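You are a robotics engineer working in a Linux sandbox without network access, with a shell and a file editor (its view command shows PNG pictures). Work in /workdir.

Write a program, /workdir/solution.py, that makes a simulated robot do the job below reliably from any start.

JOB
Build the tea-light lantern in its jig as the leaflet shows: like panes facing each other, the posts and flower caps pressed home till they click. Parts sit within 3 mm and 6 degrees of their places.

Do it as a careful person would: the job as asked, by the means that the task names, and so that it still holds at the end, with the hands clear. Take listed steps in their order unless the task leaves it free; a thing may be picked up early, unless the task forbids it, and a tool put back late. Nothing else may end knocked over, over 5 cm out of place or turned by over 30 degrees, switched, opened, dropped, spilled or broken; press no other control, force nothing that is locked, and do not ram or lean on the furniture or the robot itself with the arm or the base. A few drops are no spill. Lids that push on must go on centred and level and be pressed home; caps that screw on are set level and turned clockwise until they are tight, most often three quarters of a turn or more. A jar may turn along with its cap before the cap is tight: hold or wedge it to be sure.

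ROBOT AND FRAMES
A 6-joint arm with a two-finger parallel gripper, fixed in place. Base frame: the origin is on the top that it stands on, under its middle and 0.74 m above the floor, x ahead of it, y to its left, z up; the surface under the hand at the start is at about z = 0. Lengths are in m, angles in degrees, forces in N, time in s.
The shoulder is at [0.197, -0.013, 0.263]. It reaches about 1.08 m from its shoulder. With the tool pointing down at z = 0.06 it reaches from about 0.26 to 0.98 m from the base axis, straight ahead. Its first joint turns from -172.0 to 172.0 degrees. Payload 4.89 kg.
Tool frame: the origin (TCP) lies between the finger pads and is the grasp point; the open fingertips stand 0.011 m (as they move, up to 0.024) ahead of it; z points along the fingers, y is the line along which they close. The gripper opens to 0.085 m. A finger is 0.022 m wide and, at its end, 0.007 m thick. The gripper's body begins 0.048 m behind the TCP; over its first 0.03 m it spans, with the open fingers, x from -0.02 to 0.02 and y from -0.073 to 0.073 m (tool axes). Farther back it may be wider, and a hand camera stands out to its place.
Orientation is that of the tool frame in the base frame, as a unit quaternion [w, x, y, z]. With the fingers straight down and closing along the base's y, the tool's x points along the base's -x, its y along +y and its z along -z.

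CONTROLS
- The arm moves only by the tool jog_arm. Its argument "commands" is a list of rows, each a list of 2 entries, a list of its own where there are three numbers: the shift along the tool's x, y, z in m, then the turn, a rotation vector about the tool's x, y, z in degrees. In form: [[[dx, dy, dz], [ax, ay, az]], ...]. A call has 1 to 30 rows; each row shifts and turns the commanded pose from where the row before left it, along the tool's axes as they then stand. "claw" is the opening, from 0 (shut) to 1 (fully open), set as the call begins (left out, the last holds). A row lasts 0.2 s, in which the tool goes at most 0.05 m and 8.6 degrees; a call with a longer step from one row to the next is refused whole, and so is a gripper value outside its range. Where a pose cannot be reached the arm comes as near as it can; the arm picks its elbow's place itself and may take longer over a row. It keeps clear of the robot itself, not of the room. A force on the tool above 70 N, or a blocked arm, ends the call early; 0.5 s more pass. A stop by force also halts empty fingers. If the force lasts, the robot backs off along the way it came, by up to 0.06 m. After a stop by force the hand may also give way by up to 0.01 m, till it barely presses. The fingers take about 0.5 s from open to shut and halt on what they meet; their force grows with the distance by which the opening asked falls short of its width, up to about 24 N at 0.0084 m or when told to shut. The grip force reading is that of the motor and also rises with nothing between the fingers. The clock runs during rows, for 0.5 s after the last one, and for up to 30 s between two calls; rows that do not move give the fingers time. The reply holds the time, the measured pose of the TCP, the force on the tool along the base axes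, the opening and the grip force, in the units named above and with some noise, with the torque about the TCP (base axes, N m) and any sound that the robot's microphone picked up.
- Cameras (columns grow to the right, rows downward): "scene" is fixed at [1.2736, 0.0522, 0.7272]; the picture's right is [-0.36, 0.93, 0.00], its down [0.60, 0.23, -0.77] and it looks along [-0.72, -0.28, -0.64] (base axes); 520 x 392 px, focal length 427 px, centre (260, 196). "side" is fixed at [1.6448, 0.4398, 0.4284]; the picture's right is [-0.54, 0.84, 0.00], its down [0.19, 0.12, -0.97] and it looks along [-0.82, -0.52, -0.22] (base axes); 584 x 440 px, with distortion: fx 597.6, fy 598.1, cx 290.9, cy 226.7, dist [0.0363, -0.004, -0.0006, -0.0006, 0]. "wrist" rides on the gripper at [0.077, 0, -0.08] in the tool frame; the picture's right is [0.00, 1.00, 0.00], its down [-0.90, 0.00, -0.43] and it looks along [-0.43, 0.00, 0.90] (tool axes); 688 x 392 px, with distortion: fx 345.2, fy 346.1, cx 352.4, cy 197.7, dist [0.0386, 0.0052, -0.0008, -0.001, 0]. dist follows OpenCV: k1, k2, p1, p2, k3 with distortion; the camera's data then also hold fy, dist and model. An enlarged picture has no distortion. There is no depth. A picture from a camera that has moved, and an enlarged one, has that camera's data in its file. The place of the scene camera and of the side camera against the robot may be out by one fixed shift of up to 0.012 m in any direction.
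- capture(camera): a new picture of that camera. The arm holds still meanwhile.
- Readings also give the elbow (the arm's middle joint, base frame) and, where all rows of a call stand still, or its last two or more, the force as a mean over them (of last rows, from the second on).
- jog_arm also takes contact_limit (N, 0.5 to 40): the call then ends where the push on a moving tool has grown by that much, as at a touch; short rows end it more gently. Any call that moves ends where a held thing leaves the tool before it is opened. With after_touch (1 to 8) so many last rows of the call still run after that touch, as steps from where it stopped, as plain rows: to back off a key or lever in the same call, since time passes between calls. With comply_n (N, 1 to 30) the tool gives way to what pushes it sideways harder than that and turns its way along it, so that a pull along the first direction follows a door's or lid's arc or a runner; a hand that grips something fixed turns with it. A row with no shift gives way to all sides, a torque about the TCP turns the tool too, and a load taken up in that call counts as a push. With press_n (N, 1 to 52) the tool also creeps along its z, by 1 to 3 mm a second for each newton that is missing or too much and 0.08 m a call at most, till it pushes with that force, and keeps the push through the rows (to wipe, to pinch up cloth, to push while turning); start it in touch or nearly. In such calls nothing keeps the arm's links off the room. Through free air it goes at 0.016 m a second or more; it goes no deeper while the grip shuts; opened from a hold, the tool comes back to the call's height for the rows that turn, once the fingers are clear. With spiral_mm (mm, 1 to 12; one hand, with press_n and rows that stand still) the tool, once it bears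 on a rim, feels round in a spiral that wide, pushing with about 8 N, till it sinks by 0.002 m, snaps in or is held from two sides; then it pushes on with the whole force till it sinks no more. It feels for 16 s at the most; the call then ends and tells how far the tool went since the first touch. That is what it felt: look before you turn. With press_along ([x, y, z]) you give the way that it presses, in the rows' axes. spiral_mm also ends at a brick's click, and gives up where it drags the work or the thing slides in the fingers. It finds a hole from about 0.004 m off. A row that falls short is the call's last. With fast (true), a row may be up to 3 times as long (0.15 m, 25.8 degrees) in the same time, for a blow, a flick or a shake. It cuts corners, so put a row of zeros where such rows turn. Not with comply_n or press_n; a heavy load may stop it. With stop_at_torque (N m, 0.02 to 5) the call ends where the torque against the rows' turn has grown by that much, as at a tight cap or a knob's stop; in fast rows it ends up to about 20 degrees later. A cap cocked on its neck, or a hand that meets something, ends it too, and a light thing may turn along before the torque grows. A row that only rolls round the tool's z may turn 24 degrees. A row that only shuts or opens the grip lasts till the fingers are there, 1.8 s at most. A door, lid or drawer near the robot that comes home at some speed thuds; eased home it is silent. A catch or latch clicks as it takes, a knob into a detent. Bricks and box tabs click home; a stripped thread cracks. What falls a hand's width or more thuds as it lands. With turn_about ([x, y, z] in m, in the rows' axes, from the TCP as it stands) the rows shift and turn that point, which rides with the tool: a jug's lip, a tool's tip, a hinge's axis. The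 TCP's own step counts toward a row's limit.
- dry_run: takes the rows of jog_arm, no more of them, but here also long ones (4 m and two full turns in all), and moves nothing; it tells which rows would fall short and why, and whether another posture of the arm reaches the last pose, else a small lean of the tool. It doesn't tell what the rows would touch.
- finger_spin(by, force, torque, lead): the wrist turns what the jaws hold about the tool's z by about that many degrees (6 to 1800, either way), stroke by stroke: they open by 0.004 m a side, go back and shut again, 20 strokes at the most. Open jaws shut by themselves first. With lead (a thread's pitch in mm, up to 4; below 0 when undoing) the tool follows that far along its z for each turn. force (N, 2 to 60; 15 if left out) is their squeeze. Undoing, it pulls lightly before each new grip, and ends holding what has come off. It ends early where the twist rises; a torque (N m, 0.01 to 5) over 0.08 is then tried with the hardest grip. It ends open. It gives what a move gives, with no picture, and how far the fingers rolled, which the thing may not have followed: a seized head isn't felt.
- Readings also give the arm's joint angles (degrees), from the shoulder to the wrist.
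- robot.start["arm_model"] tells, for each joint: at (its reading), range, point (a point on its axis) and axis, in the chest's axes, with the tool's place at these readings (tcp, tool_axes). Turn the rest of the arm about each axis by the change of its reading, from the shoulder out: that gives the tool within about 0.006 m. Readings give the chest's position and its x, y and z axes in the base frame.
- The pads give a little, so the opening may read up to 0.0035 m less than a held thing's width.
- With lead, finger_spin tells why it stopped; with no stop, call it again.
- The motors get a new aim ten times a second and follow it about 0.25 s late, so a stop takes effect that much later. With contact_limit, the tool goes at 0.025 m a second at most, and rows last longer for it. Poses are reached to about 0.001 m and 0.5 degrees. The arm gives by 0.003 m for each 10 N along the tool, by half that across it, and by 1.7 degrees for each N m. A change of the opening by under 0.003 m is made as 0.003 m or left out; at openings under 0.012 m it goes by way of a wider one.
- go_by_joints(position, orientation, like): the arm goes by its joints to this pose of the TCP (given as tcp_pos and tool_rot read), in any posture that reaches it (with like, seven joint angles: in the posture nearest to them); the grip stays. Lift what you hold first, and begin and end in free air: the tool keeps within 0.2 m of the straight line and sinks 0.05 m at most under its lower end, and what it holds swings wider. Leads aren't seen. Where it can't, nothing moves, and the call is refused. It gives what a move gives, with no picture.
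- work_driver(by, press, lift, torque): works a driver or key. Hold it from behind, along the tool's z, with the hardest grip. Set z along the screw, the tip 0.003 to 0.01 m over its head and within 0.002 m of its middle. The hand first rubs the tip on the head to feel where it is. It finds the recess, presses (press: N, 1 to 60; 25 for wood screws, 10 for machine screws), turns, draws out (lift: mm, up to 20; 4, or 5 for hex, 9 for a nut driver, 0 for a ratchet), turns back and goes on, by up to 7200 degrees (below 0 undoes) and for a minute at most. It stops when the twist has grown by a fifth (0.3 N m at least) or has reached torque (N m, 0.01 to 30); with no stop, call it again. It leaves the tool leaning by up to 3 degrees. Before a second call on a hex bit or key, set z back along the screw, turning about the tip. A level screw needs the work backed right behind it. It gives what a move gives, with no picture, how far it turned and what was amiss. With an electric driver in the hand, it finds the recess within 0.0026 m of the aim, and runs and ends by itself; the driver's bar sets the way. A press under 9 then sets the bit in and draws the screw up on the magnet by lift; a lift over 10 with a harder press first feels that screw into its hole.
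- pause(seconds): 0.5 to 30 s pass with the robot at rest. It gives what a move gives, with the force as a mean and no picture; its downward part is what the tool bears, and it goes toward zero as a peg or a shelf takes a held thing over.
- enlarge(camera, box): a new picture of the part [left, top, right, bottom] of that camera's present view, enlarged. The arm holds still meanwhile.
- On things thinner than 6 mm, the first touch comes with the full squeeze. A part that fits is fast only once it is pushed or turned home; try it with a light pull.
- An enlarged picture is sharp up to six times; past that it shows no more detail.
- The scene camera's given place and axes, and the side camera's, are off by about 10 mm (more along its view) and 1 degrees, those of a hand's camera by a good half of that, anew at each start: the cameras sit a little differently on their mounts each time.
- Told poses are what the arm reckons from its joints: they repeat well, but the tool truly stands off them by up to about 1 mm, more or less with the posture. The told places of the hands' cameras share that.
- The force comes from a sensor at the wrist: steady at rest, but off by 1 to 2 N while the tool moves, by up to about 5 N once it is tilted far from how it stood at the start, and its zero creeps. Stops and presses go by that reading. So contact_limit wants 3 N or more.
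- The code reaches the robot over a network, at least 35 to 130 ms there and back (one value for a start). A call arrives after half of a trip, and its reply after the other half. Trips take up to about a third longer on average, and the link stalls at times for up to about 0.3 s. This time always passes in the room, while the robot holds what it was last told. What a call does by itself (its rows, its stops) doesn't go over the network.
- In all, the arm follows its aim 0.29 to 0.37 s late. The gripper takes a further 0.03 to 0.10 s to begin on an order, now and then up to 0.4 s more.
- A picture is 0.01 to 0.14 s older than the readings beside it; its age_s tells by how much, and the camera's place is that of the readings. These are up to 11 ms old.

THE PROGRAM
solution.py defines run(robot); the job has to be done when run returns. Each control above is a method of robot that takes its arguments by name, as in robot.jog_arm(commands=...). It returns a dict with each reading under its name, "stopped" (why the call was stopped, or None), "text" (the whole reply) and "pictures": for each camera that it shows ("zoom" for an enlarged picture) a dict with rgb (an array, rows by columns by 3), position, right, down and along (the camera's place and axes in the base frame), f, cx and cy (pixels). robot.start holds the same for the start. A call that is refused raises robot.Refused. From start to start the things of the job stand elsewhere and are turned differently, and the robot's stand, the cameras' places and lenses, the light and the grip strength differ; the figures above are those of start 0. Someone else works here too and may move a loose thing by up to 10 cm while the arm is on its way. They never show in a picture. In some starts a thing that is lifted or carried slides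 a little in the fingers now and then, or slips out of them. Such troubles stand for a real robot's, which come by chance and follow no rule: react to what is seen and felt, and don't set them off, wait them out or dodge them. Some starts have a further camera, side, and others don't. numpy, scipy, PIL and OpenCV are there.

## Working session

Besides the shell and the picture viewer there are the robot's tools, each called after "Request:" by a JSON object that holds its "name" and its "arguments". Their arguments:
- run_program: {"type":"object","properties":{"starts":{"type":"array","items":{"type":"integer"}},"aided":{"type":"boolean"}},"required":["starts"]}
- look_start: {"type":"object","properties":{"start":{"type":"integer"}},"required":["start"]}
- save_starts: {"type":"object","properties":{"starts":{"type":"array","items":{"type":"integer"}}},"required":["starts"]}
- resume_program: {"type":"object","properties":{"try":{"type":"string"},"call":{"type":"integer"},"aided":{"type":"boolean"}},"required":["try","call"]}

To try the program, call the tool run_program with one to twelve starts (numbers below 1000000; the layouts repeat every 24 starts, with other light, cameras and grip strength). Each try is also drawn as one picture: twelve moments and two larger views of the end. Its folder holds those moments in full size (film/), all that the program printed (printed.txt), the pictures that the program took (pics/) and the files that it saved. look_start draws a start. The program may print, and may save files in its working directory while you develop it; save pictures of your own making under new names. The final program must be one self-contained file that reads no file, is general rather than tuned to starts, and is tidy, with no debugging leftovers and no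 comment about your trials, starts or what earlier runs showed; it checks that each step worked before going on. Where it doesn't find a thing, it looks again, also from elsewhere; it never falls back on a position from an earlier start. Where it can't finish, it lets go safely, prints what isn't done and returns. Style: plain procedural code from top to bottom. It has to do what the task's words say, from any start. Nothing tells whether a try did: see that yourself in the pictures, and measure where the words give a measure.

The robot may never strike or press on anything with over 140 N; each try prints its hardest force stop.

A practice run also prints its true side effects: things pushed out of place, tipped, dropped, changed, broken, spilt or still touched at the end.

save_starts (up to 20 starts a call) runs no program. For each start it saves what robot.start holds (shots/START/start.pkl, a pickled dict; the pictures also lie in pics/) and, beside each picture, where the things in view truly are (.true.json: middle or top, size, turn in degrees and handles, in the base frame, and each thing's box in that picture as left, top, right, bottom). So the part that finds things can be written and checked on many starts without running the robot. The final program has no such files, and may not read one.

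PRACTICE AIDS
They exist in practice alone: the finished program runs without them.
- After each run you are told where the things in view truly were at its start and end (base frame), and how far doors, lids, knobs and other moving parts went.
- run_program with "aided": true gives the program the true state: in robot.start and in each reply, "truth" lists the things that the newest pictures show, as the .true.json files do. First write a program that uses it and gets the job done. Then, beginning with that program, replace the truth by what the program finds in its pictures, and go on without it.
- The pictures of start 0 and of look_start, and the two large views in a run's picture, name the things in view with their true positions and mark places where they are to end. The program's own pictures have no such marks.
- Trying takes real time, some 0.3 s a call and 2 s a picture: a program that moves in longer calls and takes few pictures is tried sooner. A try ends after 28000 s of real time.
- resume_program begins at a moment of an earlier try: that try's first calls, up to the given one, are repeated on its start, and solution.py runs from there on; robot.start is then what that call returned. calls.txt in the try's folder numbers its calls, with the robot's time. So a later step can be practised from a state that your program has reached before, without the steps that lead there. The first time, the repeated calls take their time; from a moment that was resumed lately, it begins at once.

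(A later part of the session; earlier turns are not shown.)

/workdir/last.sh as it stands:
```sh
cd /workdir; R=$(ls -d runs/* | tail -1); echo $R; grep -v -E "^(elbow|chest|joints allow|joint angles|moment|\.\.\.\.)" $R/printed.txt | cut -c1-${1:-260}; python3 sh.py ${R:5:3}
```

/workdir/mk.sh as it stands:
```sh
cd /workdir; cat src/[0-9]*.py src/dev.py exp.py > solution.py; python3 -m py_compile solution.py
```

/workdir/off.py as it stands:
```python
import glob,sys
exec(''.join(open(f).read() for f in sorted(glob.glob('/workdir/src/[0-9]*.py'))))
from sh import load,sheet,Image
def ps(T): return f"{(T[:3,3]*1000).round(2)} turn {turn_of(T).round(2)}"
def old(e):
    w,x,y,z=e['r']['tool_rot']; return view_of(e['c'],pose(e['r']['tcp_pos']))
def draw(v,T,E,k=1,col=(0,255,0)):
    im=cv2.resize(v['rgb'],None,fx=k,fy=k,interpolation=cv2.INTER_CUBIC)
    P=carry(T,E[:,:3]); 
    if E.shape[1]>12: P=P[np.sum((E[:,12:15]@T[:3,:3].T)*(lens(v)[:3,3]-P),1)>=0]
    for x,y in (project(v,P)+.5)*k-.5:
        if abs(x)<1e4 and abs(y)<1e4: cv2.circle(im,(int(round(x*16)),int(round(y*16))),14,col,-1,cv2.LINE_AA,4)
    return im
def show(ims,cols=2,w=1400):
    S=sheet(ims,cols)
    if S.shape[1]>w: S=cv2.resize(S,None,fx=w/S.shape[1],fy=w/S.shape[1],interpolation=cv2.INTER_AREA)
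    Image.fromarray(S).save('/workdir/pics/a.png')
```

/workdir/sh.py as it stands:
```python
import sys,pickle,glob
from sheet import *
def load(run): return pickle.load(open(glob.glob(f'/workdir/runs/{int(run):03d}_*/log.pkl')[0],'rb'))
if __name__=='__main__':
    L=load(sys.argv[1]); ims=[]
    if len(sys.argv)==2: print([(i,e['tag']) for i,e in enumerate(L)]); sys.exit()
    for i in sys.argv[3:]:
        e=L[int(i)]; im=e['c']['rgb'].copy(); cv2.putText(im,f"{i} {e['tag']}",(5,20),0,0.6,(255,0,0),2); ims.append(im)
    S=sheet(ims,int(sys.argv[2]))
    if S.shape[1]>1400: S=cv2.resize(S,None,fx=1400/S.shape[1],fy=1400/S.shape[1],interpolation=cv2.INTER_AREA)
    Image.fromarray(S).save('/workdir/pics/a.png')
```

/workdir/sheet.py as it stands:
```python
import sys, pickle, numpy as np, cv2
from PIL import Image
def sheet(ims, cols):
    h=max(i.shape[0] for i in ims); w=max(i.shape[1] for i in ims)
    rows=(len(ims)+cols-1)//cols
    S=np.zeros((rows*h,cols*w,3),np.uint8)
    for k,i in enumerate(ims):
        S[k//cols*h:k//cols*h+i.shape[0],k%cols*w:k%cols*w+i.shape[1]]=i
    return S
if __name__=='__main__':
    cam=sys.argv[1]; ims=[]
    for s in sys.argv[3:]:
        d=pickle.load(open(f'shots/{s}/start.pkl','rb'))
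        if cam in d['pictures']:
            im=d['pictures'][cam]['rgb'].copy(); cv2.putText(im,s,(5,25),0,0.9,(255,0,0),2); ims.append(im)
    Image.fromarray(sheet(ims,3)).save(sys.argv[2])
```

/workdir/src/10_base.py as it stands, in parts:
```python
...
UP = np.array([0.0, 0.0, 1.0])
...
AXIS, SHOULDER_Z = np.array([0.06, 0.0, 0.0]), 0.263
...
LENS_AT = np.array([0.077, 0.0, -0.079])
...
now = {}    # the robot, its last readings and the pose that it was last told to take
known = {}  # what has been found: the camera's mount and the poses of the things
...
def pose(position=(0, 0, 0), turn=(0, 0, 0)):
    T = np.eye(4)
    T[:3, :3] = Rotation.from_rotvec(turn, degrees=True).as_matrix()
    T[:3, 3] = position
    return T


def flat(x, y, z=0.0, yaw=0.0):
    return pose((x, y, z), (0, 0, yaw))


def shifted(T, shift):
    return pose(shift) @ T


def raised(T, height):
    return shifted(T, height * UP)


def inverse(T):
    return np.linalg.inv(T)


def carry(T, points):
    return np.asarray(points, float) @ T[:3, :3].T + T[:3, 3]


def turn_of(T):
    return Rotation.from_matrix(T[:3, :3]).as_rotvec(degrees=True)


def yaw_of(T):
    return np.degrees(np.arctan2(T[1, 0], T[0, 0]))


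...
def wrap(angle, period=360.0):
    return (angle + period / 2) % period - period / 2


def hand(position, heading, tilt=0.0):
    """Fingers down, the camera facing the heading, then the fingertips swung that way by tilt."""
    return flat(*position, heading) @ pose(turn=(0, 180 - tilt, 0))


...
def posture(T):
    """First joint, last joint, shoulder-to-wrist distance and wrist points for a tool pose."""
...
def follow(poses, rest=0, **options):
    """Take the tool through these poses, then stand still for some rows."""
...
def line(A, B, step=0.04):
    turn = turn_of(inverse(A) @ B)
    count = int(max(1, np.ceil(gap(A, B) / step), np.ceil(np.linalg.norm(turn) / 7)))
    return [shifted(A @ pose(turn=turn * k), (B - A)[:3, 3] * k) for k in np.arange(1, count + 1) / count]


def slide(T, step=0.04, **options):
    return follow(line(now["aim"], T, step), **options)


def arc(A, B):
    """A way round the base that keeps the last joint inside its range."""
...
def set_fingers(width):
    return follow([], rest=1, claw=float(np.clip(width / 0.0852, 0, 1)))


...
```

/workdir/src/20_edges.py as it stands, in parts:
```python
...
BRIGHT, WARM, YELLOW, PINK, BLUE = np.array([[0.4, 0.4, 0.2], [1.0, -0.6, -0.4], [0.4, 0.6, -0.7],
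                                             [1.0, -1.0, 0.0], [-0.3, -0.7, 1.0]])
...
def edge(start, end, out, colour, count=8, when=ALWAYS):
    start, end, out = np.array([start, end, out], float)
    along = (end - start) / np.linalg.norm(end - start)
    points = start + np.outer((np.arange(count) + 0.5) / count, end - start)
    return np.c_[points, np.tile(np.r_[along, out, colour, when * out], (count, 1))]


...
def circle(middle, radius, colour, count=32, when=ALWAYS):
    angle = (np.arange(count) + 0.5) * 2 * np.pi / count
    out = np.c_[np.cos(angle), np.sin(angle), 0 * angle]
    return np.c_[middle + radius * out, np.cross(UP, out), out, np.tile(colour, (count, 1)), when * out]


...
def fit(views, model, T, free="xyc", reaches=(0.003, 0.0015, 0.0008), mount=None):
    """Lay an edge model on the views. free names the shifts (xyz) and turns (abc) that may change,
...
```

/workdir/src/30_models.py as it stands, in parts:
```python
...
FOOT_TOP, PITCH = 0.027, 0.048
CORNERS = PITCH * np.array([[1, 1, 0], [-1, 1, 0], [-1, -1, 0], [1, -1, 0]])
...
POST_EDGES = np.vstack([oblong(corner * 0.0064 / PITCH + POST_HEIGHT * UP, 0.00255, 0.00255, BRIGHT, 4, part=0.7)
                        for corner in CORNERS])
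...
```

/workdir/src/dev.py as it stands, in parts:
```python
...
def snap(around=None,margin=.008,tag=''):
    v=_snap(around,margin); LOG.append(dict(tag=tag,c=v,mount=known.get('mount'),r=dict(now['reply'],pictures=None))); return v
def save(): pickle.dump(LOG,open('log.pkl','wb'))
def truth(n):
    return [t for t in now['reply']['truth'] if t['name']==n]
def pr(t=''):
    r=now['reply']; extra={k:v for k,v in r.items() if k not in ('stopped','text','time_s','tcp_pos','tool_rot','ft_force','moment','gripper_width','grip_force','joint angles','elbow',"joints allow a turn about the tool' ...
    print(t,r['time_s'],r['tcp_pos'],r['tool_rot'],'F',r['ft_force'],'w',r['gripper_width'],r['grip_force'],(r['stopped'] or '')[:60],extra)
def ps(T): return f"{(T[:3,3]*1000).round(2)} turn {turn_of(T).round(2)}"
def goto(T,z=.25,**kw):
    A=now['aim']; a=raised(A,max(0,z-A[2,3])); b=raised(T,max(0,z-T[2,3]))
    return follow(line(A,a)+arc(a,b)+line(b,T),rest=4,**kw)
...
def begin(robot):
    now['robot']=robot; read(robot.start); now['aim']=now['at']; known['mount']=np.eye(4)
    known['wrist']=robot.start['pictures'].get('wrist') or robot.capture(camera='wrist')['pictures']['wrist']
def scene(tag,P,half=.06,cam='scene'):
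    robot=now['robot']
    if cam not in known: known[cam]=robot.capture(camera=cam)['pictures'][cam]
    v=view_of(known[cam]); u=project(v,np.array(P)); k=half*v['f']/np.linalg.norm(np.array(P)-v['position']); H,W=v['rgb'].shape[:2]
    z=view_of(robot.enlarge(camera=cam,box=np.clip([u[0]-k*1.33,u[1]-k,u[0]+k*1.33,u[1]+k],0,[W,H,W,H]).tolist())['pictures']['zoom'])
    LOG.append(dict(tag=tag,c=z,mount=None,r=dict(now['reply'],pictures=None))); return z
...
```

View /workdir/pics/a.png

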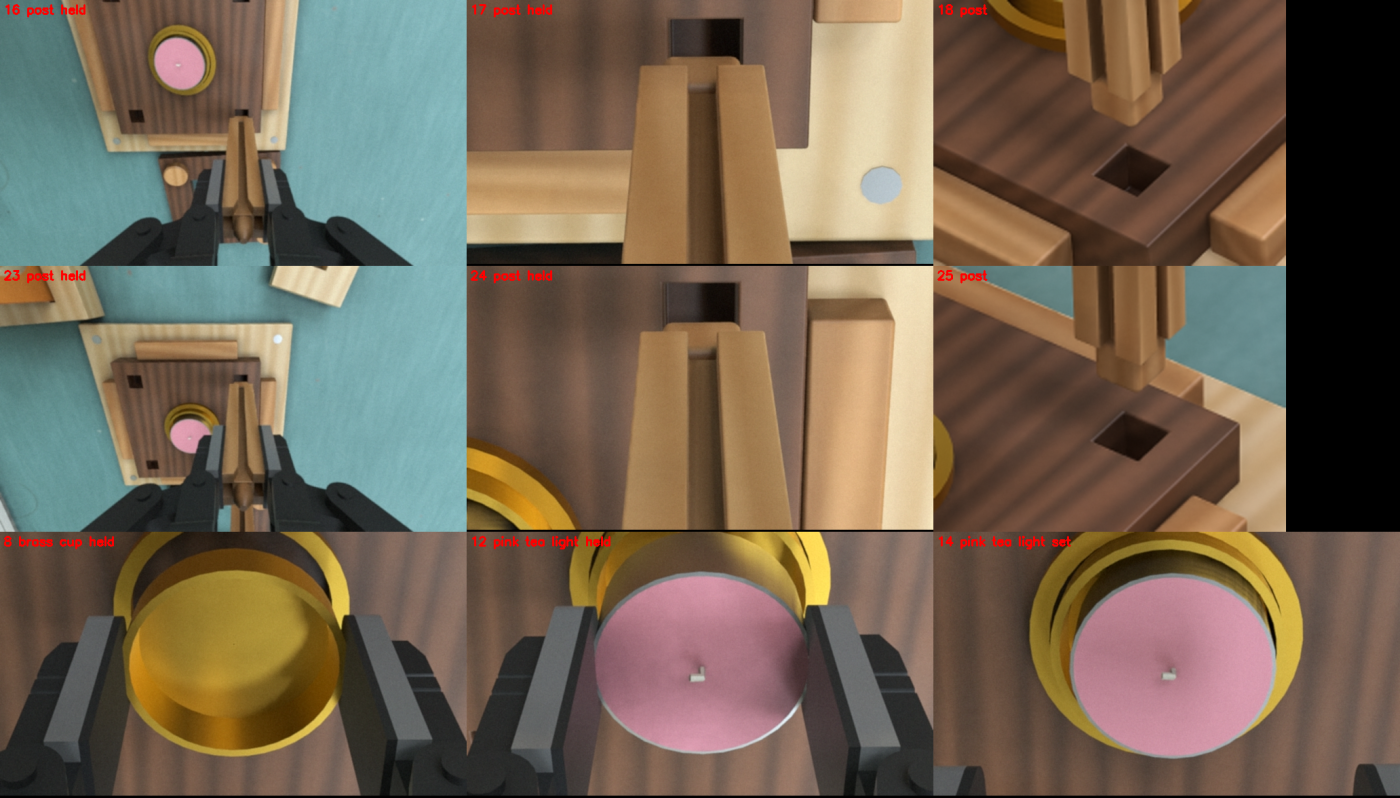

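```bash
cd /workdir; cat > t4.py <<'E'
from off import *
L=load(10); ims=[]
# post frame: -x towards the camera
HELD=np.vstack([POST_EDGES]+[edge([-.009,s*.009,.002],[-.009,s*.009,.07],[0,s,0],WARM*.5+BRIGHT*.5,12) for s in(1,-1)]+[edge([-.009,s*.0022,.008],[-.009,s*.0022,.085],[0,-s,0],BRIGHT,12) for s in(1,-1)]+[edge([-.009,s*.0063,0],[-.009,s*.0085,0],[0,0,-1],BRIGHT,6) for s in(1,-1)])
for i in (16,23):
    e=L[i]; known['mount']=e['mount']; v=e['c']
    best=[]
    for dz in (-.004,0,.004):
        T=v['tool']@inverse(hand((0,0,.085+dz),0))
        T2,s,_=fit([v,L[i+1]['c']],HELD,T,'xzb',(.002,.001,.0007))
        best.append((s,ps(inverse(v['tool']@inverse(hand((0,0,.085),0)))@T2),T2))
    for b in best: print(i,b[:2])
    T2=max(best,key=lambda b:b[0])[2]
    ims+=[draw(v,T2,HELD,3)[500:1176,800:1400],draw(L[i+1]['c'],T2,HELD)]
show(ims,4)
E
python3 t4.py
```

```text
16 (np.float64(0.5542168674698795), '[-0.49  0.   -0.74] turn [-0.    4.06 -0.  ]')
16 (np.float64(0.6666666666666666), '[-0.    0.   -1.32] turn [-0.    0.37 -0.  ]')
16 (np.float64(0.6511627906976745), '[ 1.37  0.   -4.51] turn [-0.   -1.47 -0.  ]')
23 (np.float64(0.6488095238095238), '[-0.92  0.    0.38] turn [0.   3.42 0.  ]')
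23 (np.float64(0.7380952380952381), '[-0.23  0.   -0.84] turn [ 0.    0.56 -0.  ]')
23 (np.float64(0.7034883720930233), '[ 0.96  0.   -3.56] turn [ 0.   -1.41 -0.  ]')
```

View /workdir/pics/a.png

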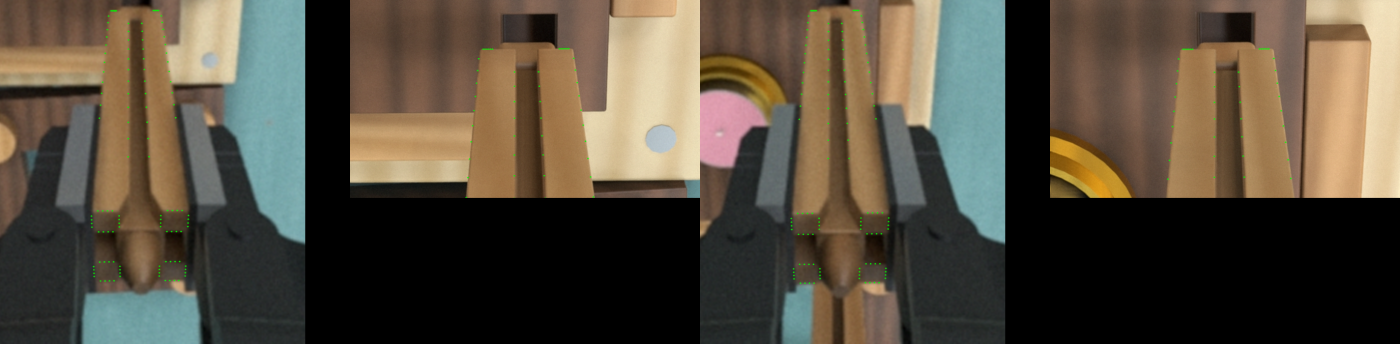

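```bash
cd /workdir; cp runs/010_start2/known.pkl k10.pkl; cat > exp.py <<'E'
def main(robot):
    begin(robot); known.update(pickle.load(open('/workdir/k10.pkl','rb'))); F=known['foot']
    for k,(x,y) in [(2,(.301,-.144)),(3,(.249,-.128))]:
        C=flat(x,y,.02,-17); G=hand(C[:3,3]+.085*UP,143 if 0 else -17-180*0)
        print(posture(G)[:3])
        goto(raised(G,.07),z=.2,claw=.4); pr('hover')
        v=snap(carry(C,POST_EDGES[:,:3]),tag='post'); C,s,_=fit([v],POST_EDGES,C,'xyc',(.002,.001,.0007)); print('post',ps(C),s)
        G=hand(C[:3,3]+.085*UP,yaw_of(C))
        slide(G,rest=2); pr('at'); 
        set_fingers(0); pr('grip'); held=inverse(now['at'])@C; held[1,3]=0
        slide(raised(G,.03),step=.01); pr('lift')
        D=F@pose(CORNERS[k]); P=D@inverse(held); P=hand(P[:3,3],yaw_of(F))
        goto(raised(P,.03),z=.24); pr('over')
        if now['reply']['stopped']: return
        snap(carry(now['at']@held,[[0,0,-.015],[0,0,.1]]),.012,tag='post held')
        P=shifted(P,[[0.0012,0,0],[0,0.0012,0]][k-2])
        slide(raised(P,.016),rest=2); print((now['at']@held)[:3,3]-D[:3,3])
        slide(raised(P,-.003),step=.004,contact_limit=4); pr('down'); print((now['at']@held)[:3,3]-D[:3,3])
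        if (now['at']@held)[2,3]-D[2,3]>.005:
            follow([],rest=5,press_n=8,spiral_mm=3); pr('spiral'); print(now['reply']['text'][-300:]); print((now['at']@held)[:3,3]-D[:3,3])
        set_fingers(.035); pr('open'); slide(raised(now['aim'],.06)); print(truth('corner post')); scene('post',D[:3,3]+.02*UP,.03)
        top=hand(D[:3,3]+(.107+.0238)*UP,yaw_of(F))
        slide(raised(top,.008),claw=0,rest=4); slide(raised(top,-.003),step=.004,contact_limit=4); pr('touch')
        for f in (10,20,30):
            follow([],rest=3,press_n=f); pr(f'press {f}'); 
        slide(raised(top,.03)); print(truth('corner post'))
    for name,(x,y),a in [('orange',(.394,-.388),0),('orange',(.284,-.456),180),('blue',(.279,-.399),90),('blue',(.399,-.445),270)]:
        C=flat(x,y,.006,5); G=hand(C[:3,3]+.1*UP,5)
        goto(raised(G,.06),z=.24,claw=.3); pr('hover'); snap(carry(C,[[-.043,0,0.02],[-.043,0,.096],[.043,0,.096]]),tag='pane hover')
        slide(G,rest=2); pr('at'); set_fingers(0); pr('grip'); held=inverse(now['at'])@C; held[1,3]=0
        slide(raised(G,.03),step=.01); pr('lift')
        D=F@pose(turn=(0,0,a))@pose((0,PITCH,0)); h=wrap(yaw_of(D)+40,180)-40; D=flat(*D[:3,3],h); P=D@inverse(held); P=hand(P[:3,3],h)
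        goto(raised(P,.115),z=.25); pr('over')
        if now['reply']['stopped']: return
        snap(carry(now['at']@held,[[-.043,0,0.0],[-.043,0,.096],[.043,0,.096]]),tag='pane held'); scene('pane',D[:3,3]+.13*UP,.08)
        slide(raised(P,.085),step=.004,contact_limit=4); pr('down'); print((now['at']@held)[:3,3]-D[:3,3])
        slide(raised(P,-.002),step=.004,contact_limit=5); pr('down'); print((now['at']@held)[:3,3]-D[:3,3])
        set_fingers(.02); slide(raised(now['aim'],.06),rest=2); snap(tag='pane set'); print(truth(name+' pane'))
E
bash mk.sh; sed -i "s/print(t,r\['time_s'\]/extra={k:v for k,v in extra.items() if k!='mean force' and not k.startswith('stopped')}; print(t,r['time_s']/" src/dev.py; sed -i "s/return \[t for t in now\['reply'\]\['truth'\] if t\['name'\]==n\]/return [{k:t[k] for k in ('centre','yaw','tilt')} for t in now['reply']['truth'] if t['name']==n]/" src/dev.py; bash mk.sh; tail -2 runs/010_start2/calls.txt
```

```text
103 143.5 s jog_arm
104 143.6 s enlarge
```

Request:
{"name": "resume_program", "arguments": {"try": "010_start2", "call": 103, "aided": true}}

```text
start 2: the program ran to its end; ended at 295 s after 91 calls; force stops 0; side effects: none; picture: runs/011_start2/film.png
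truly, at the start (base frame, m): brass cup middle [0.639, -0.122, 0.006], turned 7.0 degrees; pink tea light middle [0.542, -0.1, 0.008], turned -101.0 degrees; orange pane middle [0.394, -0.388, 0.054], turned -175.0 degrees; blue pane middle [0.279, -0.399, 0.054], turned -175.0 degrees; orange pane middle [0.284, -0.456, 0.054], turned -175.0 degrees; blue pane middle [0.399, -0.445, 0.054], turned -175.0 degrees; roof frame middle [0.715, -0.258, 0.011], turned -177.0 degrees; corner post middle [0.406, -0.176, 0.068], turned 163.0 degrees; corner post middle [0.354, -0.16, 0.068], turned 163.0 degrees; corner post middle [0.301, -0.144, 0.068], turned 163.0 degrees; corner post middle [0.249, -0.128, 0.068], turned 163.0 degrees; flower cap middle [0.924, -0.175, 0.026], turned 167.0 degrees; flower cap middle [0.912, -0.226, 0.026], turned -143.0 degrees; flower cap middle [0.9, -0.276, 0.026], turned -93.0 degrees; flower cap middle [0.889, -0.327, 0.026], turned -43.0 degrees; post stand middle [0.327, -0.152, 0.01], turned 163.0 degrees
truly, at the end (base frame, m): brass cup middle [0.549, -0.285, 0.033], turned 7.0 degrees; pink tea light middle [0.55, -0.284, 0.037], turned -101.0 degrees; orange pane middle [0.55, -0.237, 0.075], turned 180.0 degrees; blue pane middle [0.502, -0.285, 0.075], turned 90.0 degrees; orange pane middle [0.549, -0.332, 0.075], turned 180.0 degrees; blue pane middle [0.598, -0.285, 0.075], turned 90.0 degrees; roof frame middle [0.715, -0.258, 0.011], turned -177.0 degrees; corner post middle [0.598, -0.237, 0.075], turned 179.0 degrees; corner post middle [0.502, -0.237, 0.075], turned 180.0 degrees; corner post middle [0.501, -0.333, 0.075], turned 180.0 degrees; corner post middle [0.249, -0.127, 0.068], turned 163.0 degrees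; flower cap middle [0.924, -0.175, 0.026], turned 167.0 degrees; flower cap middle [0.912, -0.226, 0.026], turned -143.0 degrees; flower cap middle [0.9, -0.276, 0.026], turned -93.0 degrees; flower cap middle [0.889, -0.327, 0.026], turned -43.0 degrees; lantern foot middle [0.55, -0.285, 0.02], turned 180.0 degrees
] [0.001, 0.001, 1.0, 0.001] F [-0.1, -0.5, 0.5] w 0.0028 20.2  {}
down 238.5 [0.5481, -0.3327, 0.2117] [0.003, 0.001, 1.0, 0.002] F [0.9, -0.8, -0.1] w 0.0028 19.6  {}
[-0.00068521  0.00065582  0.08490192]
down 243.5 [0.548, -0.3325, 0.1322] [0.003, 0.001, 1.0, 0.001] F [0.5, -0.8, 1.4] w 0.0028 19.7 stopped in row 22: the force on the tool changed by as much  {}
[-0.0007854   0.00065622  0.00540132]
[{'centre': [0.549, -0.237, 0.075], 'yaw': 180.0, 'tilt': 0}, {'centre': [0.549, -0.332, 0.075], 'yaw': 180.0, 'tilt': 0}]
hover 250.4 [0.2794, -0.3988, 0.1675] [-0.002, -0.045, 0.999, -0.001] F [0.4, -0.1, 0.3] w 0.026 0.0  {}
at 252.0 [0.2788, -0.399, 0.1073] [-0.002, -0.045, 0.999, 0.0] F [-0.1, -1.0, -0.2] w 0.026 0.0  {}
grip 253.2 [0.2788, -0.3988, 0.1074] [-0.002, -0.045, 0.999, 0.001] F [-0.3, 0.5, 0.7] w 0.0028 20.1  {}
lift 254.6 [0.2791, -0.3991, 0.1371] [-0.002, -0.045, 0.999, 0.0] F [-0.6, -1.0, -0.2] w 0.0028 19.7  {}
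over 259.4 [0.5025, -0.2846, 0.2434] [-0.002, 0.706, 0.708, -0.001] F [0.0, -0.8, -0.2] w 0.0028 19.7  {}
down 262.0 [0.5021, -0.2842, 0.2131] [-0.002, 0.706, 0.708, -0.001] F [-0.3, -0.7, -0.1] w 0.0028 20.2  {}
[-0.00026059  0.00029987  0.08470239]
down 267.3 [0.502, -0.285, 0.1285] [-0.002, 0.706, 0.708, -0.001] F [-0.5, -0.4, 0.6] w 0.0028 20.0 stopped in row 22: the force on the tool changed by as much  {}
[-0.00036059 -0.00050013  0.00010239]
[{'centre': [0.502, -0.285, 0.075], 'yaw': 90.0, 'tilt': 0}, {'centre': [0.399, -0.445, 0.054], 'yaw': -175.0, 'tilt': 3}]
hover 274.9 [0.3981, -0.4441, 0.1666] [0.0, -0.04, 0.999, 0.0] F [-0.8, -0.7, 0.4] w 0.026 0.1  {}
at 276.6 [0.3984, -0.4443, 0.1067] [0.0, -0.04, 0.999, 0.0] F [0.0, -0.2, 0.2] w 0.026 0.1  {}
grip 277.8 [0.3984, -0.4446, 0.1067] [0.0, -0.042, 0.999, -0.002] F [-0.1, -1.7, 0.1] w 0.0032 20.0  {}
lift 279.2 [0.3983, -0.4441, 0.1363] [0.0, -0.041, 0.999, -0.001] F [-0.3, -0.4, -0.7] w 0.0028 19.7  {}
over 284.0 [0.5983, -0.2844, 0.2425] [0.0, 0.709, 0.705, -0.002] F [-0.1, -0.6, 0.2] w 0.0028 20.2  {}
down 286.6 [0.5985, -0.2847, 0.2131] [0.0, 0.709, 0.705, -0.002] F [-0.5, -0.5, 0.5] w 0.0028 20.2  {}
[ 0.00027929 -0.00058305  0.08540156]
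down 291.9 [0.5983, -0.2846, 0.1277] [0.0, 0.709, 0.705, -0.002] F [-0.5, -0.9, 1.0] w 0.0028 19.9 stopped in row 22: the force on the tool changed by as much  {}
[ 7.92940225e-05 -4.83049004e-04  1.56088100e-06]
[{'centre': [0.502, -0.285, 0.075], 'yaw': 90.0, 'tilt': 0}, {'centre': [0.598, -0.285, 0.075], 'yaw': 90.0, 'tilt': 0}]
```

```bash
bash /workdir/last.sh 300 | grep -v -E "^(at|time_s|tcp_pos|tool_rot|gripper|grip_f)"
```

```text
runs/011_start2
(np.float64(-59.368208587672704), np.float64(-42.368208587672704), np.float64(0.16904719876842386))
hover 147.0 [0.3014, -0.144, 0.1766] [-0.001, 0.147, 0.989, 0.002] F [0.1, -0.7, 0.4] w 0.0352 0.0  {}
post [ 301.37 -143.33   20.  ] turn [  0.     0.   -16.88] 0.6875
grip 149.9 [0.3017, -0.1429, 0.1062] [-0.002, 0.147, 0.989, 0.001] F [-0.2, -1.0, 0.1] w 0.018 24.6  {}
lift 151.4 [0.3016, -0.1427, 0.136] [-0.001, 0.147, 0.989, 0.002] F [0.1, -0.7, -0.6] w 0.018 24.8  {}
over 155.6 [0.5024, -0.3332, 0.1435] [-0.001, 0.001, 1.0, 0.003] F [-0.2, -0.5, 0.2] w 0.018 25.1  {}
[0.00179539 0.00105132 0.01570212]
down 158.5 [0.5035, -0.3326, 0.1244] [-0.001, 0.001, 1.0, 0.003] F [-0.2, -0.6, 1.1] w 0.018 25.2 stopped in row 4: the force on the tool changed by as much a {}
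[0.00159539 0.00085132 0.01120212]
spiral 163.1 [0.5033, -0.3326, 0.1142] [-0.005, 0.001, 1.0, 0.0] F [-0.6, -0.8, 1.6] w 0.018 24.9 stopped in row 5: it sank and bears again, or is held from t {'the tool went since the first touch': [-0.0003, 0.0003, -0.0102]}
 [220.0, -120.0]
the tool went since the first touch: [-0.0003, 0.0003, -0.0102]
stopped in row 5: it sank and bears again, or is held from two sides; the commanded pose is now the measured one
[0.00070529 0.00033482 0.00100331]
open 164.2 [0.5034, -0.3326, 0.1142] [-0.005, 0.001, 1.0, 0.0] F [-0.5, -0.5, 0.3] w 0.0352 0.0  {}
[{'centre': [0.599, -0.237, 0.075], 'yaw': 179.0, 'tilt': 0}, {'centre': [0.503, -0.236, 0.075], 'yaw': 180.0, 'tilt': 0}, {'centre': [0.502, -0.332, 0.076], 'yaw': 180.0, 'tilt': 0}, {'centre': [0.249, -0.127, 0.068], 'yaw': 163.0, 'tilt': 0}]
touch 168.8 [0.5023, -0.3329, 0.159] [0.001, 0.001, 1.0, -0.002] F [-0.1, -0.7, 1.3] w 0.0 15.0 stopped in row 3: the force on the tool changed by as much a {}
press 10 170.2 [0.5026, -0.3331, 0.1586] [0.002, 0.001, 1.0, -0.003] F [-0.5, -0.8, 9.4] w 0.0 15.2  {}
press 20 171.6 [0.5027, -0.3332, 0.1572] [0.002, 0.001, 1.0, -0.004] F [-1.8, 0.4, 18.5] w 0.0 15.1  {'heard': 'snap'}
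press 30 173.0 [0.5028, -0.3334, 0.1571] [0.002, 0.001, 1.0, -0.004] F [-3.9, 2.6, 30.7] w 0.0 14.9  {}
[{'centre': [0.599, -0.237, 0.075], 'yaw': 180.0, 'tilt': 0}, {'centre': [0.503, -0.237, 0.075], 'yaw': 180.0, 'tilt': 0}, {'centre': [0.502, -0.333, 0.075], 'yaw': 180.0, 'tilt': 0}, {'centre': [0.249, -0.127, 0.068], 'yaw': 163.0, 'tilt': 0}]
(np.float64(-70.05475874264357), np.float64(-53.054758742643564), np.float64(0.1193570438331546))
hover 177.7 [0.2488, -0.1282, 0.1744] [0.002, 0.146, 0.989, -0.002] F [-0.1, -0.9, 0.4] w 0.034 0.0  {}
post [ 248.8  -126.48   20.  ] turn [  0.     0.   -17.07] 0.609375
grip 180.2 [0.2486, -0.1281, 0.1508] [0.002, 0.146, 0.989, -0.002] F [-0.1, -0.9, 2.6] w 0.0 20.5  {}
lift 181.2 [0.2486, -0.1281, 0.1508] [0.002, 0.146, 0.989, -0.002] F [-0.2, -0.6, 2.8] w 0.0 20.2  {'out of reach, approached as far as the arm can': "row 1 (row 1: the arm would meet the robot's body; short by 0.008 m and 0.0 degrees)"}
over 186.0 [0.5978, -0.3337, 0.1858] [0.0, 0.001, 1.0, 0.002] F [-0.7, -0.6, 0.2] w 0.0 20.5  {}
[-0.00058147  0.00150713  0.01460983]
down 189.5 [0.598, -0.3321, 0.1529] [-0.001, 0.001, 1.0, 0.002] F [-0.1, -0.9, 0.3] w 0.0 20.4  {}
[-0.00104304  0.00140739 -0.00488816]
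open 190.7 [0.598, -0.3321, 0.1528] [0.0, 0.001, 1.0, 0.002] F [0.0, -1.0, 0.3] w 0.0348 0.0  {}
[{'centre': [0.599, -0.237, 0.075], 'yaw': 180.0, 'tilt': 0}, {'centre': [0.503, -0.237, 0.075], 'yaw': 180.0, 'tilt': 0}, {'centre': [0.502, -0.333, 0.075], 'yaw': 180.0, 'tilt': 0}, {'centre': [0.249, -0.127, 0.068], 'yaw': 163.0, 'tilt': 0}]
touch 195.3 [0.5979, -0.3335, 0.1529] [0.0, 0.001, 1.0, 0.002] F [0.3, -0.5, 0.0] w 0.0 20.3  {}
press 10 196.7 [0.5977, -0.3335, 0.141] [0.0, 0.001, 1.0, 0.002] F [-0.4, -0.7, 0.3] w 0.0 19.8  {}
press 20 198.1 [0.5979, -0.3338, 0.1231] [0.0, 0.001, 1.0, 0.002] F [0.2, -0.4, 0.2] w 0.0 20.1  {}
press 30 199.4 [0.598, -0.3337, 0.1052] [-0.001, 0.001, 1.0, 0.002] F [-0.5, -0.6, 0.4] w 0.0 19.9  {}
[{'centre': [0.599, -0.237, 0.075], 'yaw': 180.0, 'tilt': 0}, {'centre': [0.503, -0.237, 0.075], 'yaw': 180.0, 'tilt': 0}, {'centre': [0.502, -0.333, 0.075], 'yaw': 180.0, 'tilt': 0}, {'centre': [0.249, -0.127, 0.068], 'yaw': 163.0, 'tilt': 0}]
hover 204.4 [0.393, -0.3874, 0.1659] [0.0, -0.041, 0.999, -0.002] F [0.3, -0.2, 0.1] w 0.026 0.1  {}
grip 207.3 [0.3937, -0.3876, 0.1056] [0.0, -0.042, 0.999, 0.0] F [-0.5, 0.2, 0.2] w 0.0028 20.0  {}
lift 208.7 [0.3936, -0.3871, 0.1354] [0.0, -0.042, 0.999, -0.002] F [-0.1, -0.4, -0.3] w 0.0028 19.7  {}
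over 212.2 [0.5495, -0.2364, 0.2412] [-0.002, 0.002, 1.0, -0.001] F [-0.3, -0.5, -0.5] w 0.0028 20.2  {}
down 214.5 [0.5499, -0.2362, 0.2236] [0.001, 0.002, 1.0, -0.001] F [0.1, -0.5, 0.1] w 0.0028 19.9 stopped in row 7: the force on the tool changed by as much a {}
[0.00040845 0.00055762 0.09700093]
down 220.4 [0.5501, -0.2366, 0.1266] [0.0, -0.002, 1.0, -0.001] F [-0.7, 0.0, 0.8] w 0.0028 20.2 stopped in row 25: the force on the tool changed by as much  {}
[4.10051968e-04 1.60140709e-04 1.98137541e-07]
[{'centre': [0.55, -0.237, 0.075], 'yaw': -180.0, 'tilt': 0}, {'centre': [0.284, -0.456, 0.054], 'yaw': -175.0, 'tilt': 2}]
hover 227.7 [0.2831, -0.4556, 0.1653] [0.003, -0.042, 0.999, -0.001] F [-0.6, -0.8, 0.2] w 0.026 0.0  {}
grip 230.5 [0.2829, -0.4561, 0.1058] [0.003, -0.043, 0.999, -0.002] F [-0.3, -1.3, 0.4] w 0.0028 20.4  {}
lift 231.9 [0.2832, -0.4561, 0.1357] [0.001, -0.042, 0.999, 0.002] F [-0.3, -0.4, -0.5] w 0.0028 20.5  {}
over 235.9 [0.5478, -0.3328, 0.2417] [0.001, 0.001, 1.0, 0.001] F [-0.1, -0.5, 0.5] w 0.0028 20.2  {}
down 238.5 [0.5481, -0.3327, 0.2117] [0.003, 0.001, 1.0, 0.002] F [0.9, -0.8, -0.1] w 0.0028 19.6  {}
[-0.00068521  0.00065582  0.08490192]
down 243.5 [0.548, -0.3325, 0.1322] [0.003, 0.001, 1.0, 0.001] F [0.5, -0.8, 1.4] w 0.0028 19.7 stopped in row 22: the force on the tool changed by as much  {}
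[-0.0007854   0.00065622  0.00540132]
[{'centre': [0.549, -0.237, 0.075], 'yaw': 180.0, 'tilt': 0}, {'centre': [0.549, -0.332, 0.075], 'yaw': 180.0, 'tilt': 0}]
hover 250.4 [0.2794, -0.3988, 0.1675] [-0.002, -0.045, 0.999, -0.001] F [0.4, -0.1, 0.3] w 0.026 0.0  {}
grip 253.2 [0.2788, -0.3988, 0.1074] [-0.002, -0.045, 0.999, 0.001] F [-0.3, 0.5, 0.7] w 0.0028 20.1  {}
lift 254.6 [0.2791, -0.3991, 0.1371] [-0.002, -0.045, 0.999, 0.0] F [-0.6, -1.0, -0.2] w 0.0028 19.7  {}
over 259.4 [0.5025, -0.2846, 0.2434] [-0.002, 0.706, 0.708, -0.001] F [0.0, -0.8, -0.2] w 0.0028 19.7  {}
down 262.0 [0.5021, -0.2842, 0.2131] [-0.002, 0.706, 0.708, -0.001] F [-0.3, -0.7, -0.1] w 0.0028 20.2  {}
[-0.00026059  0.00029987  0.08470239]
down 267.3 [0.502, -0.285, 0.1285] [-0.002, 0.706, 0.708, -0.001] F [-0.5, -0.4, 0.6] w 0.0028 20.0 stopped in row 22: the force on the tool changed by as much  {}
[-0.00036059 -0.00050013  0.00010239]
[{'centre': [0.502, -0.285, 0.075], 'yaw': 90.0, 'tilt': 0}, {'centre': [0.399, -0.445, 0.054], 'yaw': -175.0, 'tilt': 3}]
hover 274.9 [0.3981, -0.4441, 0.1666] [0.0, -0.04, 0.999, 0.0] F [-0.8, -0.7, 0.4] w 0.026 0.1  {}
grip 277.8 [0.3984, -0.4446, 0.1067] [0.0, -0.042, 0.999, -0.002] F [-0.1, -1.7, 0.1] w 0.0032 20.0  {}
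lift 279.2 [0.3983, -0.4441, 0.1363] [0.0, -0.041, 0.999, -0.001] F [-0.3, -0.4, -0.7] w 0.0028 19.7  {}
over 284.0 [0.5983, -0.2844, 0.2425] [0.0, 0.709, 0.705, -0.002] F [-0.1, -0.6, 0.2] w 0.0028 20.2  {}
down 286.6 [0.5985, -0.2847, 0.2131] [0.0, 0.709, 0.705, -0.002] F [-0.5, -0.5, 0.5] w 0.0028 20.2  {}
[ 0.00027929 -0.00058305  0.08540156]
down 291.9 [0.5983, -0.2846, 0.1277] [0.0, 0.709, 0.705, -0.002] F [-0.5, -0.9, 1.0] w 0.0028 19.9 stopped in row 22: the force on the tool changed by as much  {}
[ 7.92940225e-05 -4.83049004e-04  1.56088100e-06]
[{'centre': [0.502, -0.285, 0.075], 'yaw': 90.0, 'tilt': 0}, {'centre': [0.598, -0.285, 0.075], 'yaw': 90.0, 'tilt': 0}]
[(0, 'post'), (1, 'post held'), (2, 'post'), (3, 'post'), (4, 'post held'), (5, 'post'), (6, 'pane hover'), (7, 'pane held'), (8, 'pane'), (9, 'pane set'), (10, 'pane hover'), (11, 'pane held'), (12, 'pane'), (13, 'pane set'), (14, 'pane hover'), (15, 'pane held'), (16, 'pane'), (17, 'pane set'), (18, 'pane hover'), (19, 'pane held'), (20, 'pane'), (21, 'pane set')]
```

```bash
cd /workdir; python3 sh.py 11 3 6 7 8 10 11 12 0 3 21
```

```text
(no output)
```

View /workdir/pics/a.png

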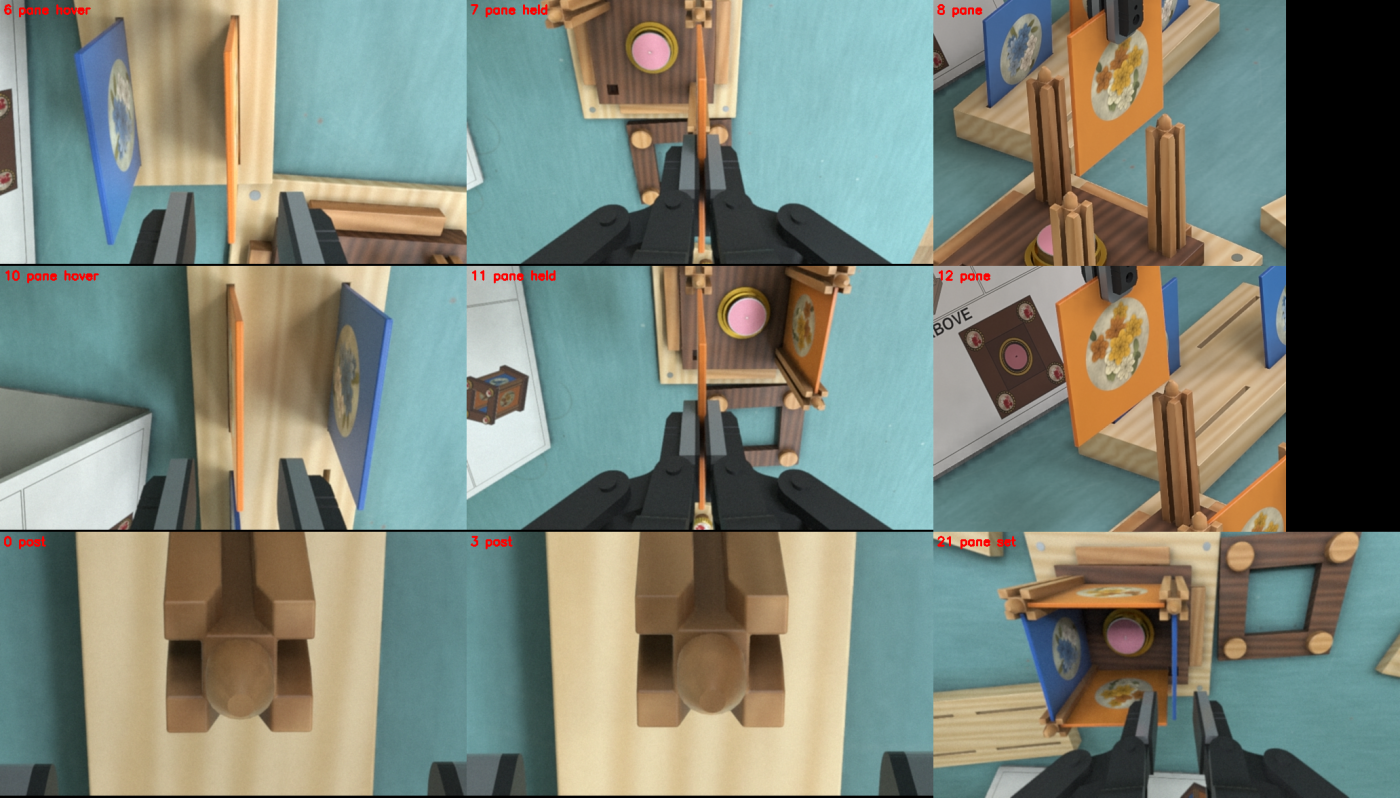

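```bash
cd /workdir; cat > exp.py <<'E'
def main(robot):
    begin(robot)
    rng=np.random.default_rng(1); out=[]
    goto(hand((.45,-.15,.25),-20))
    while len(out)<450:
        b=np.radians(rng.uniform(-75,45)); r=rng.uniform(.17,.32); z=rng.choice([.025,.105,.14]); t=rng.choice([0,0,-10,10,-20,20,-30,30]); h=rng.uniform(-180,180)
        T=hand(AXIS+[r*np.cos(b),r*np.sin(b),z],h,t); sw,roll,st,_=posture(T)
        if st<.09 or st>.3 or abs(roll)>172: continue
        A=now['aim']; P=arc(A,raised(T,.25-z))[2::3]+[raised(T,.25-z),raised(T,.03),T]; rows=[]
        for B in P:
            s=inverse(A)@B; rows.append([s[:3,3].tolist(),turn_of(s).tolist()]); A=B
        try: txt=robot.dry_run(commands=rows)
        except robot.Refused as e: print(e); continue
        out.append((T,b,r,z,t,h,len(rows),{k:v for k,v in txt.items() if k not in('truth','pictures')}))
    pickle.dump(out,open('dry.pkl','wb'))
E
bash mk.sh
```

```text
(no output)
```

Request:
{"name": "run_program", "arguments": {"starts": [2], "aided": true}}

```text
start 2: the program ran to its end; ended at 46 s after 451 calls; force stops 0; side effects: none; picture: runs/012_start2/film.png
truly, at the start (base frame, m): brass cup middle [0.639, -0.122, 0.006], turned 7.0 degrees; pink tea light middle [0.542, -0.1, 0.008], turned -101.0 degrees; orange pane middle [0.394, -0.388, 0.054], turned -175.0 degrees; blue pane middle [0.279, -0.399, 0.054], turned -175.0 degrees; orange pane middle [0.284, -0.456, 0.054], turned -175.0 degrees; blue pane middle [0.399, -0.445, 0.054], turned -175.0 degrees; roof frame middle [0.715, -0.258, 0.011], turned -177.0 degrees; corner post middle [0.406, -0.176, 0.068], turned 163.0 degrees; corner post middle [0.354, -0.16, 0.068], turned 163.0 degrees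; corner post middle [0.301, -0.144, 0.068], turned 163.0 degrees; corner post middle [0.249, -0.128, 0.068], turned 163.0 degrees; flower cap middle [0.924, -0.175, 0.026], turned 167.0 degrees; flower cap middle [0.912, -0.226, 0.026], turned -143.0 degrees; flower cap middle [0.9, -0.276, 0.026], turned -93.0 degrees; flower cap middle [0.889, -0.327, 0.026], turned -43.0 degrees; post stand middle [0.327, -0.152, 0.01], turned 163.0 degrees
truly, at the end (base frame, m): brass cup middle [0.639, -0.122, 0.006], turned 7.0 degrees; pink tea light middle [0.542, -0.1, 0.008], turned -101.0 degrees; orange pane middle [0.394, -0.388, 0.054], turned -175.0 degrees; blue pane middle [0.279, -0.399, 0.054], turned -175.0 degrees; orange pane middle [0.284, -0.456, 0.054], turned -175.0 degrees; blue pane middle [0.399, -0.445, 0.054], turned -175.0 degrees; roof frame middle [0.715, -0.258, 0.011], turned -177.0 degrees; corner post middle [0.406, -0.176, 0.068], turned 163.0 degrees; corner post middle [0.354, -0.16, 0.068], turned 163.0 degrees; corner post middle [0.301, -0.144, 0.068], turned 163.0 degrees; corner post middle [0.249, -0.128, 0.068], turned 163.0 degrees; flower cap middle [0.924, -0.175, 0.026], turned 167.0 degrees; flower cap middle [0.912, -0.226, 0.026], turned -143.0 degrees; flower cap middle [0.9, -0.276, 0.026], turned -93.0 degrees; flower cap middle [0.889, -0.327, 0.026], turned -43.0 degrees; post stand middle [0.327, -0.152, 0.01], turned 163.0 degrees
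```

```bash
cd /workdir; cat > t5.py <<'E'
from off import *
import pickle,re,collections
import matplotlib; matplotlib.use('Agg'); import matplotlib.pyplot as plt
D=pickle.load(open(glob.glob('runs/012*/dry.pkl')[0],'rb'))
print(collections.Counter(re.sub(r'[\d.]+','N',d[-1]['text'])[:130] for d in D).most_common(8))
print([d[-1] for d in D if 'fall short' not in d[-1]['text'] or 'none' in d[-1]['text']][:1])
E
python3 t5.py 2>&1 | tail -5 || true; python3 -c "import matplotlib"
```

```text
Traceback (most recent call last):
  File "/workdir/t5.py", line 3, in <module>
    import matplotlib; matplotlib.use('Agg'); import matplotlib.pyplot as plt
    ^^^^^^^^^^^^^^^^^
ModuleNotFoundError: No module named 'matplotlib'Traceback (most recent call last):
  File "<string>", line 1, in <module>
    import matplotlib
ModuleNotFoundError: No module named 'matplotlib'
```

```bash
cd /workdir; sed -i '/matplotlib/d' t5.py; cat >> t5.py <<'E'
im=np.full((500,1400,3),255,np.uint8)
for T,b,r,z,t,h,n,d in D:
    sw,roll,st,W=posture(T); x=d['text']
    c=(0,160,0) if 'would fall short' not in d else (255,0,0) if 'body' in x else (0,0,255) if 'joint' in x else (200,0,200)
    cv2.circle(im,(int(30+(roll+180)*1.2),int(480-(st-.08)*2000)),3,c,-1)
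    k=carry(T,LENS_AT)
    cv2.circle(im,(int(560+k[0]*1000),int(200-k[1]*800)),3,c,-1)
    k=T[:3,3]
    cv2.circle(im,(int(1000+k[0]*1000),int(200-k[1]*800)),3,c,-1)
for s in (.1,.15,.2,.25,.3): cv2.putText(im,str(s),(0,int(480-(s-.08)*2000)),0,.4,(0,0,0))
for o in (560,1000):
  for x in (0,.1,.2,.3): cv2.line(im,(int(o+x*1000),0),(int(o+x*1000),500),(200,200,200))
  for y in (-.3,-.2,-.1,0,.1,.2): cv2.line(im,(o,int(200-y*800)),(o+380,int(200-y*800)),(200,200,200))
Image.fromarray(im).save('pics/a.png')
E
python3 t5.py
```

```text
[('every row is in reach', 244), ("would fall short: row N, N (row N: the arm would meet the robot's body; short by N m and N degrees; no clear posture reaches the l", 70), ("would fall short: row N, N (row N: the arm would meet the robot's body; short by N m and N degrees; another posture of the arm rea", 55), ("would fall short: row N (row N: the arm would meet the robot's body; short by N m and N degrees; no clear posture reaches the last", 44), ("would fall short: row N, N, N (row N: the arm would meet the robot's body; short by N m and N degrees; no clear posture reaches th", 15), ("would fall short: row N, N, N, N (row N: the arm would meet the robot's body; short by N m and N degrees; no clear posture reaches", 11), ("would fall short: row N, N, N (row N: the arm would meet the robot's body; short by N m and N degrees; another posture of the arm ", 5), ("would fall short: row N, N, N, N (row N: the arm would meet the robot's body; short by N m and N degrees; another posture of the a", 4)]
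[{'stopped': None, 'text': 'every row is in reach', 'every row is in reach': ''}]
```

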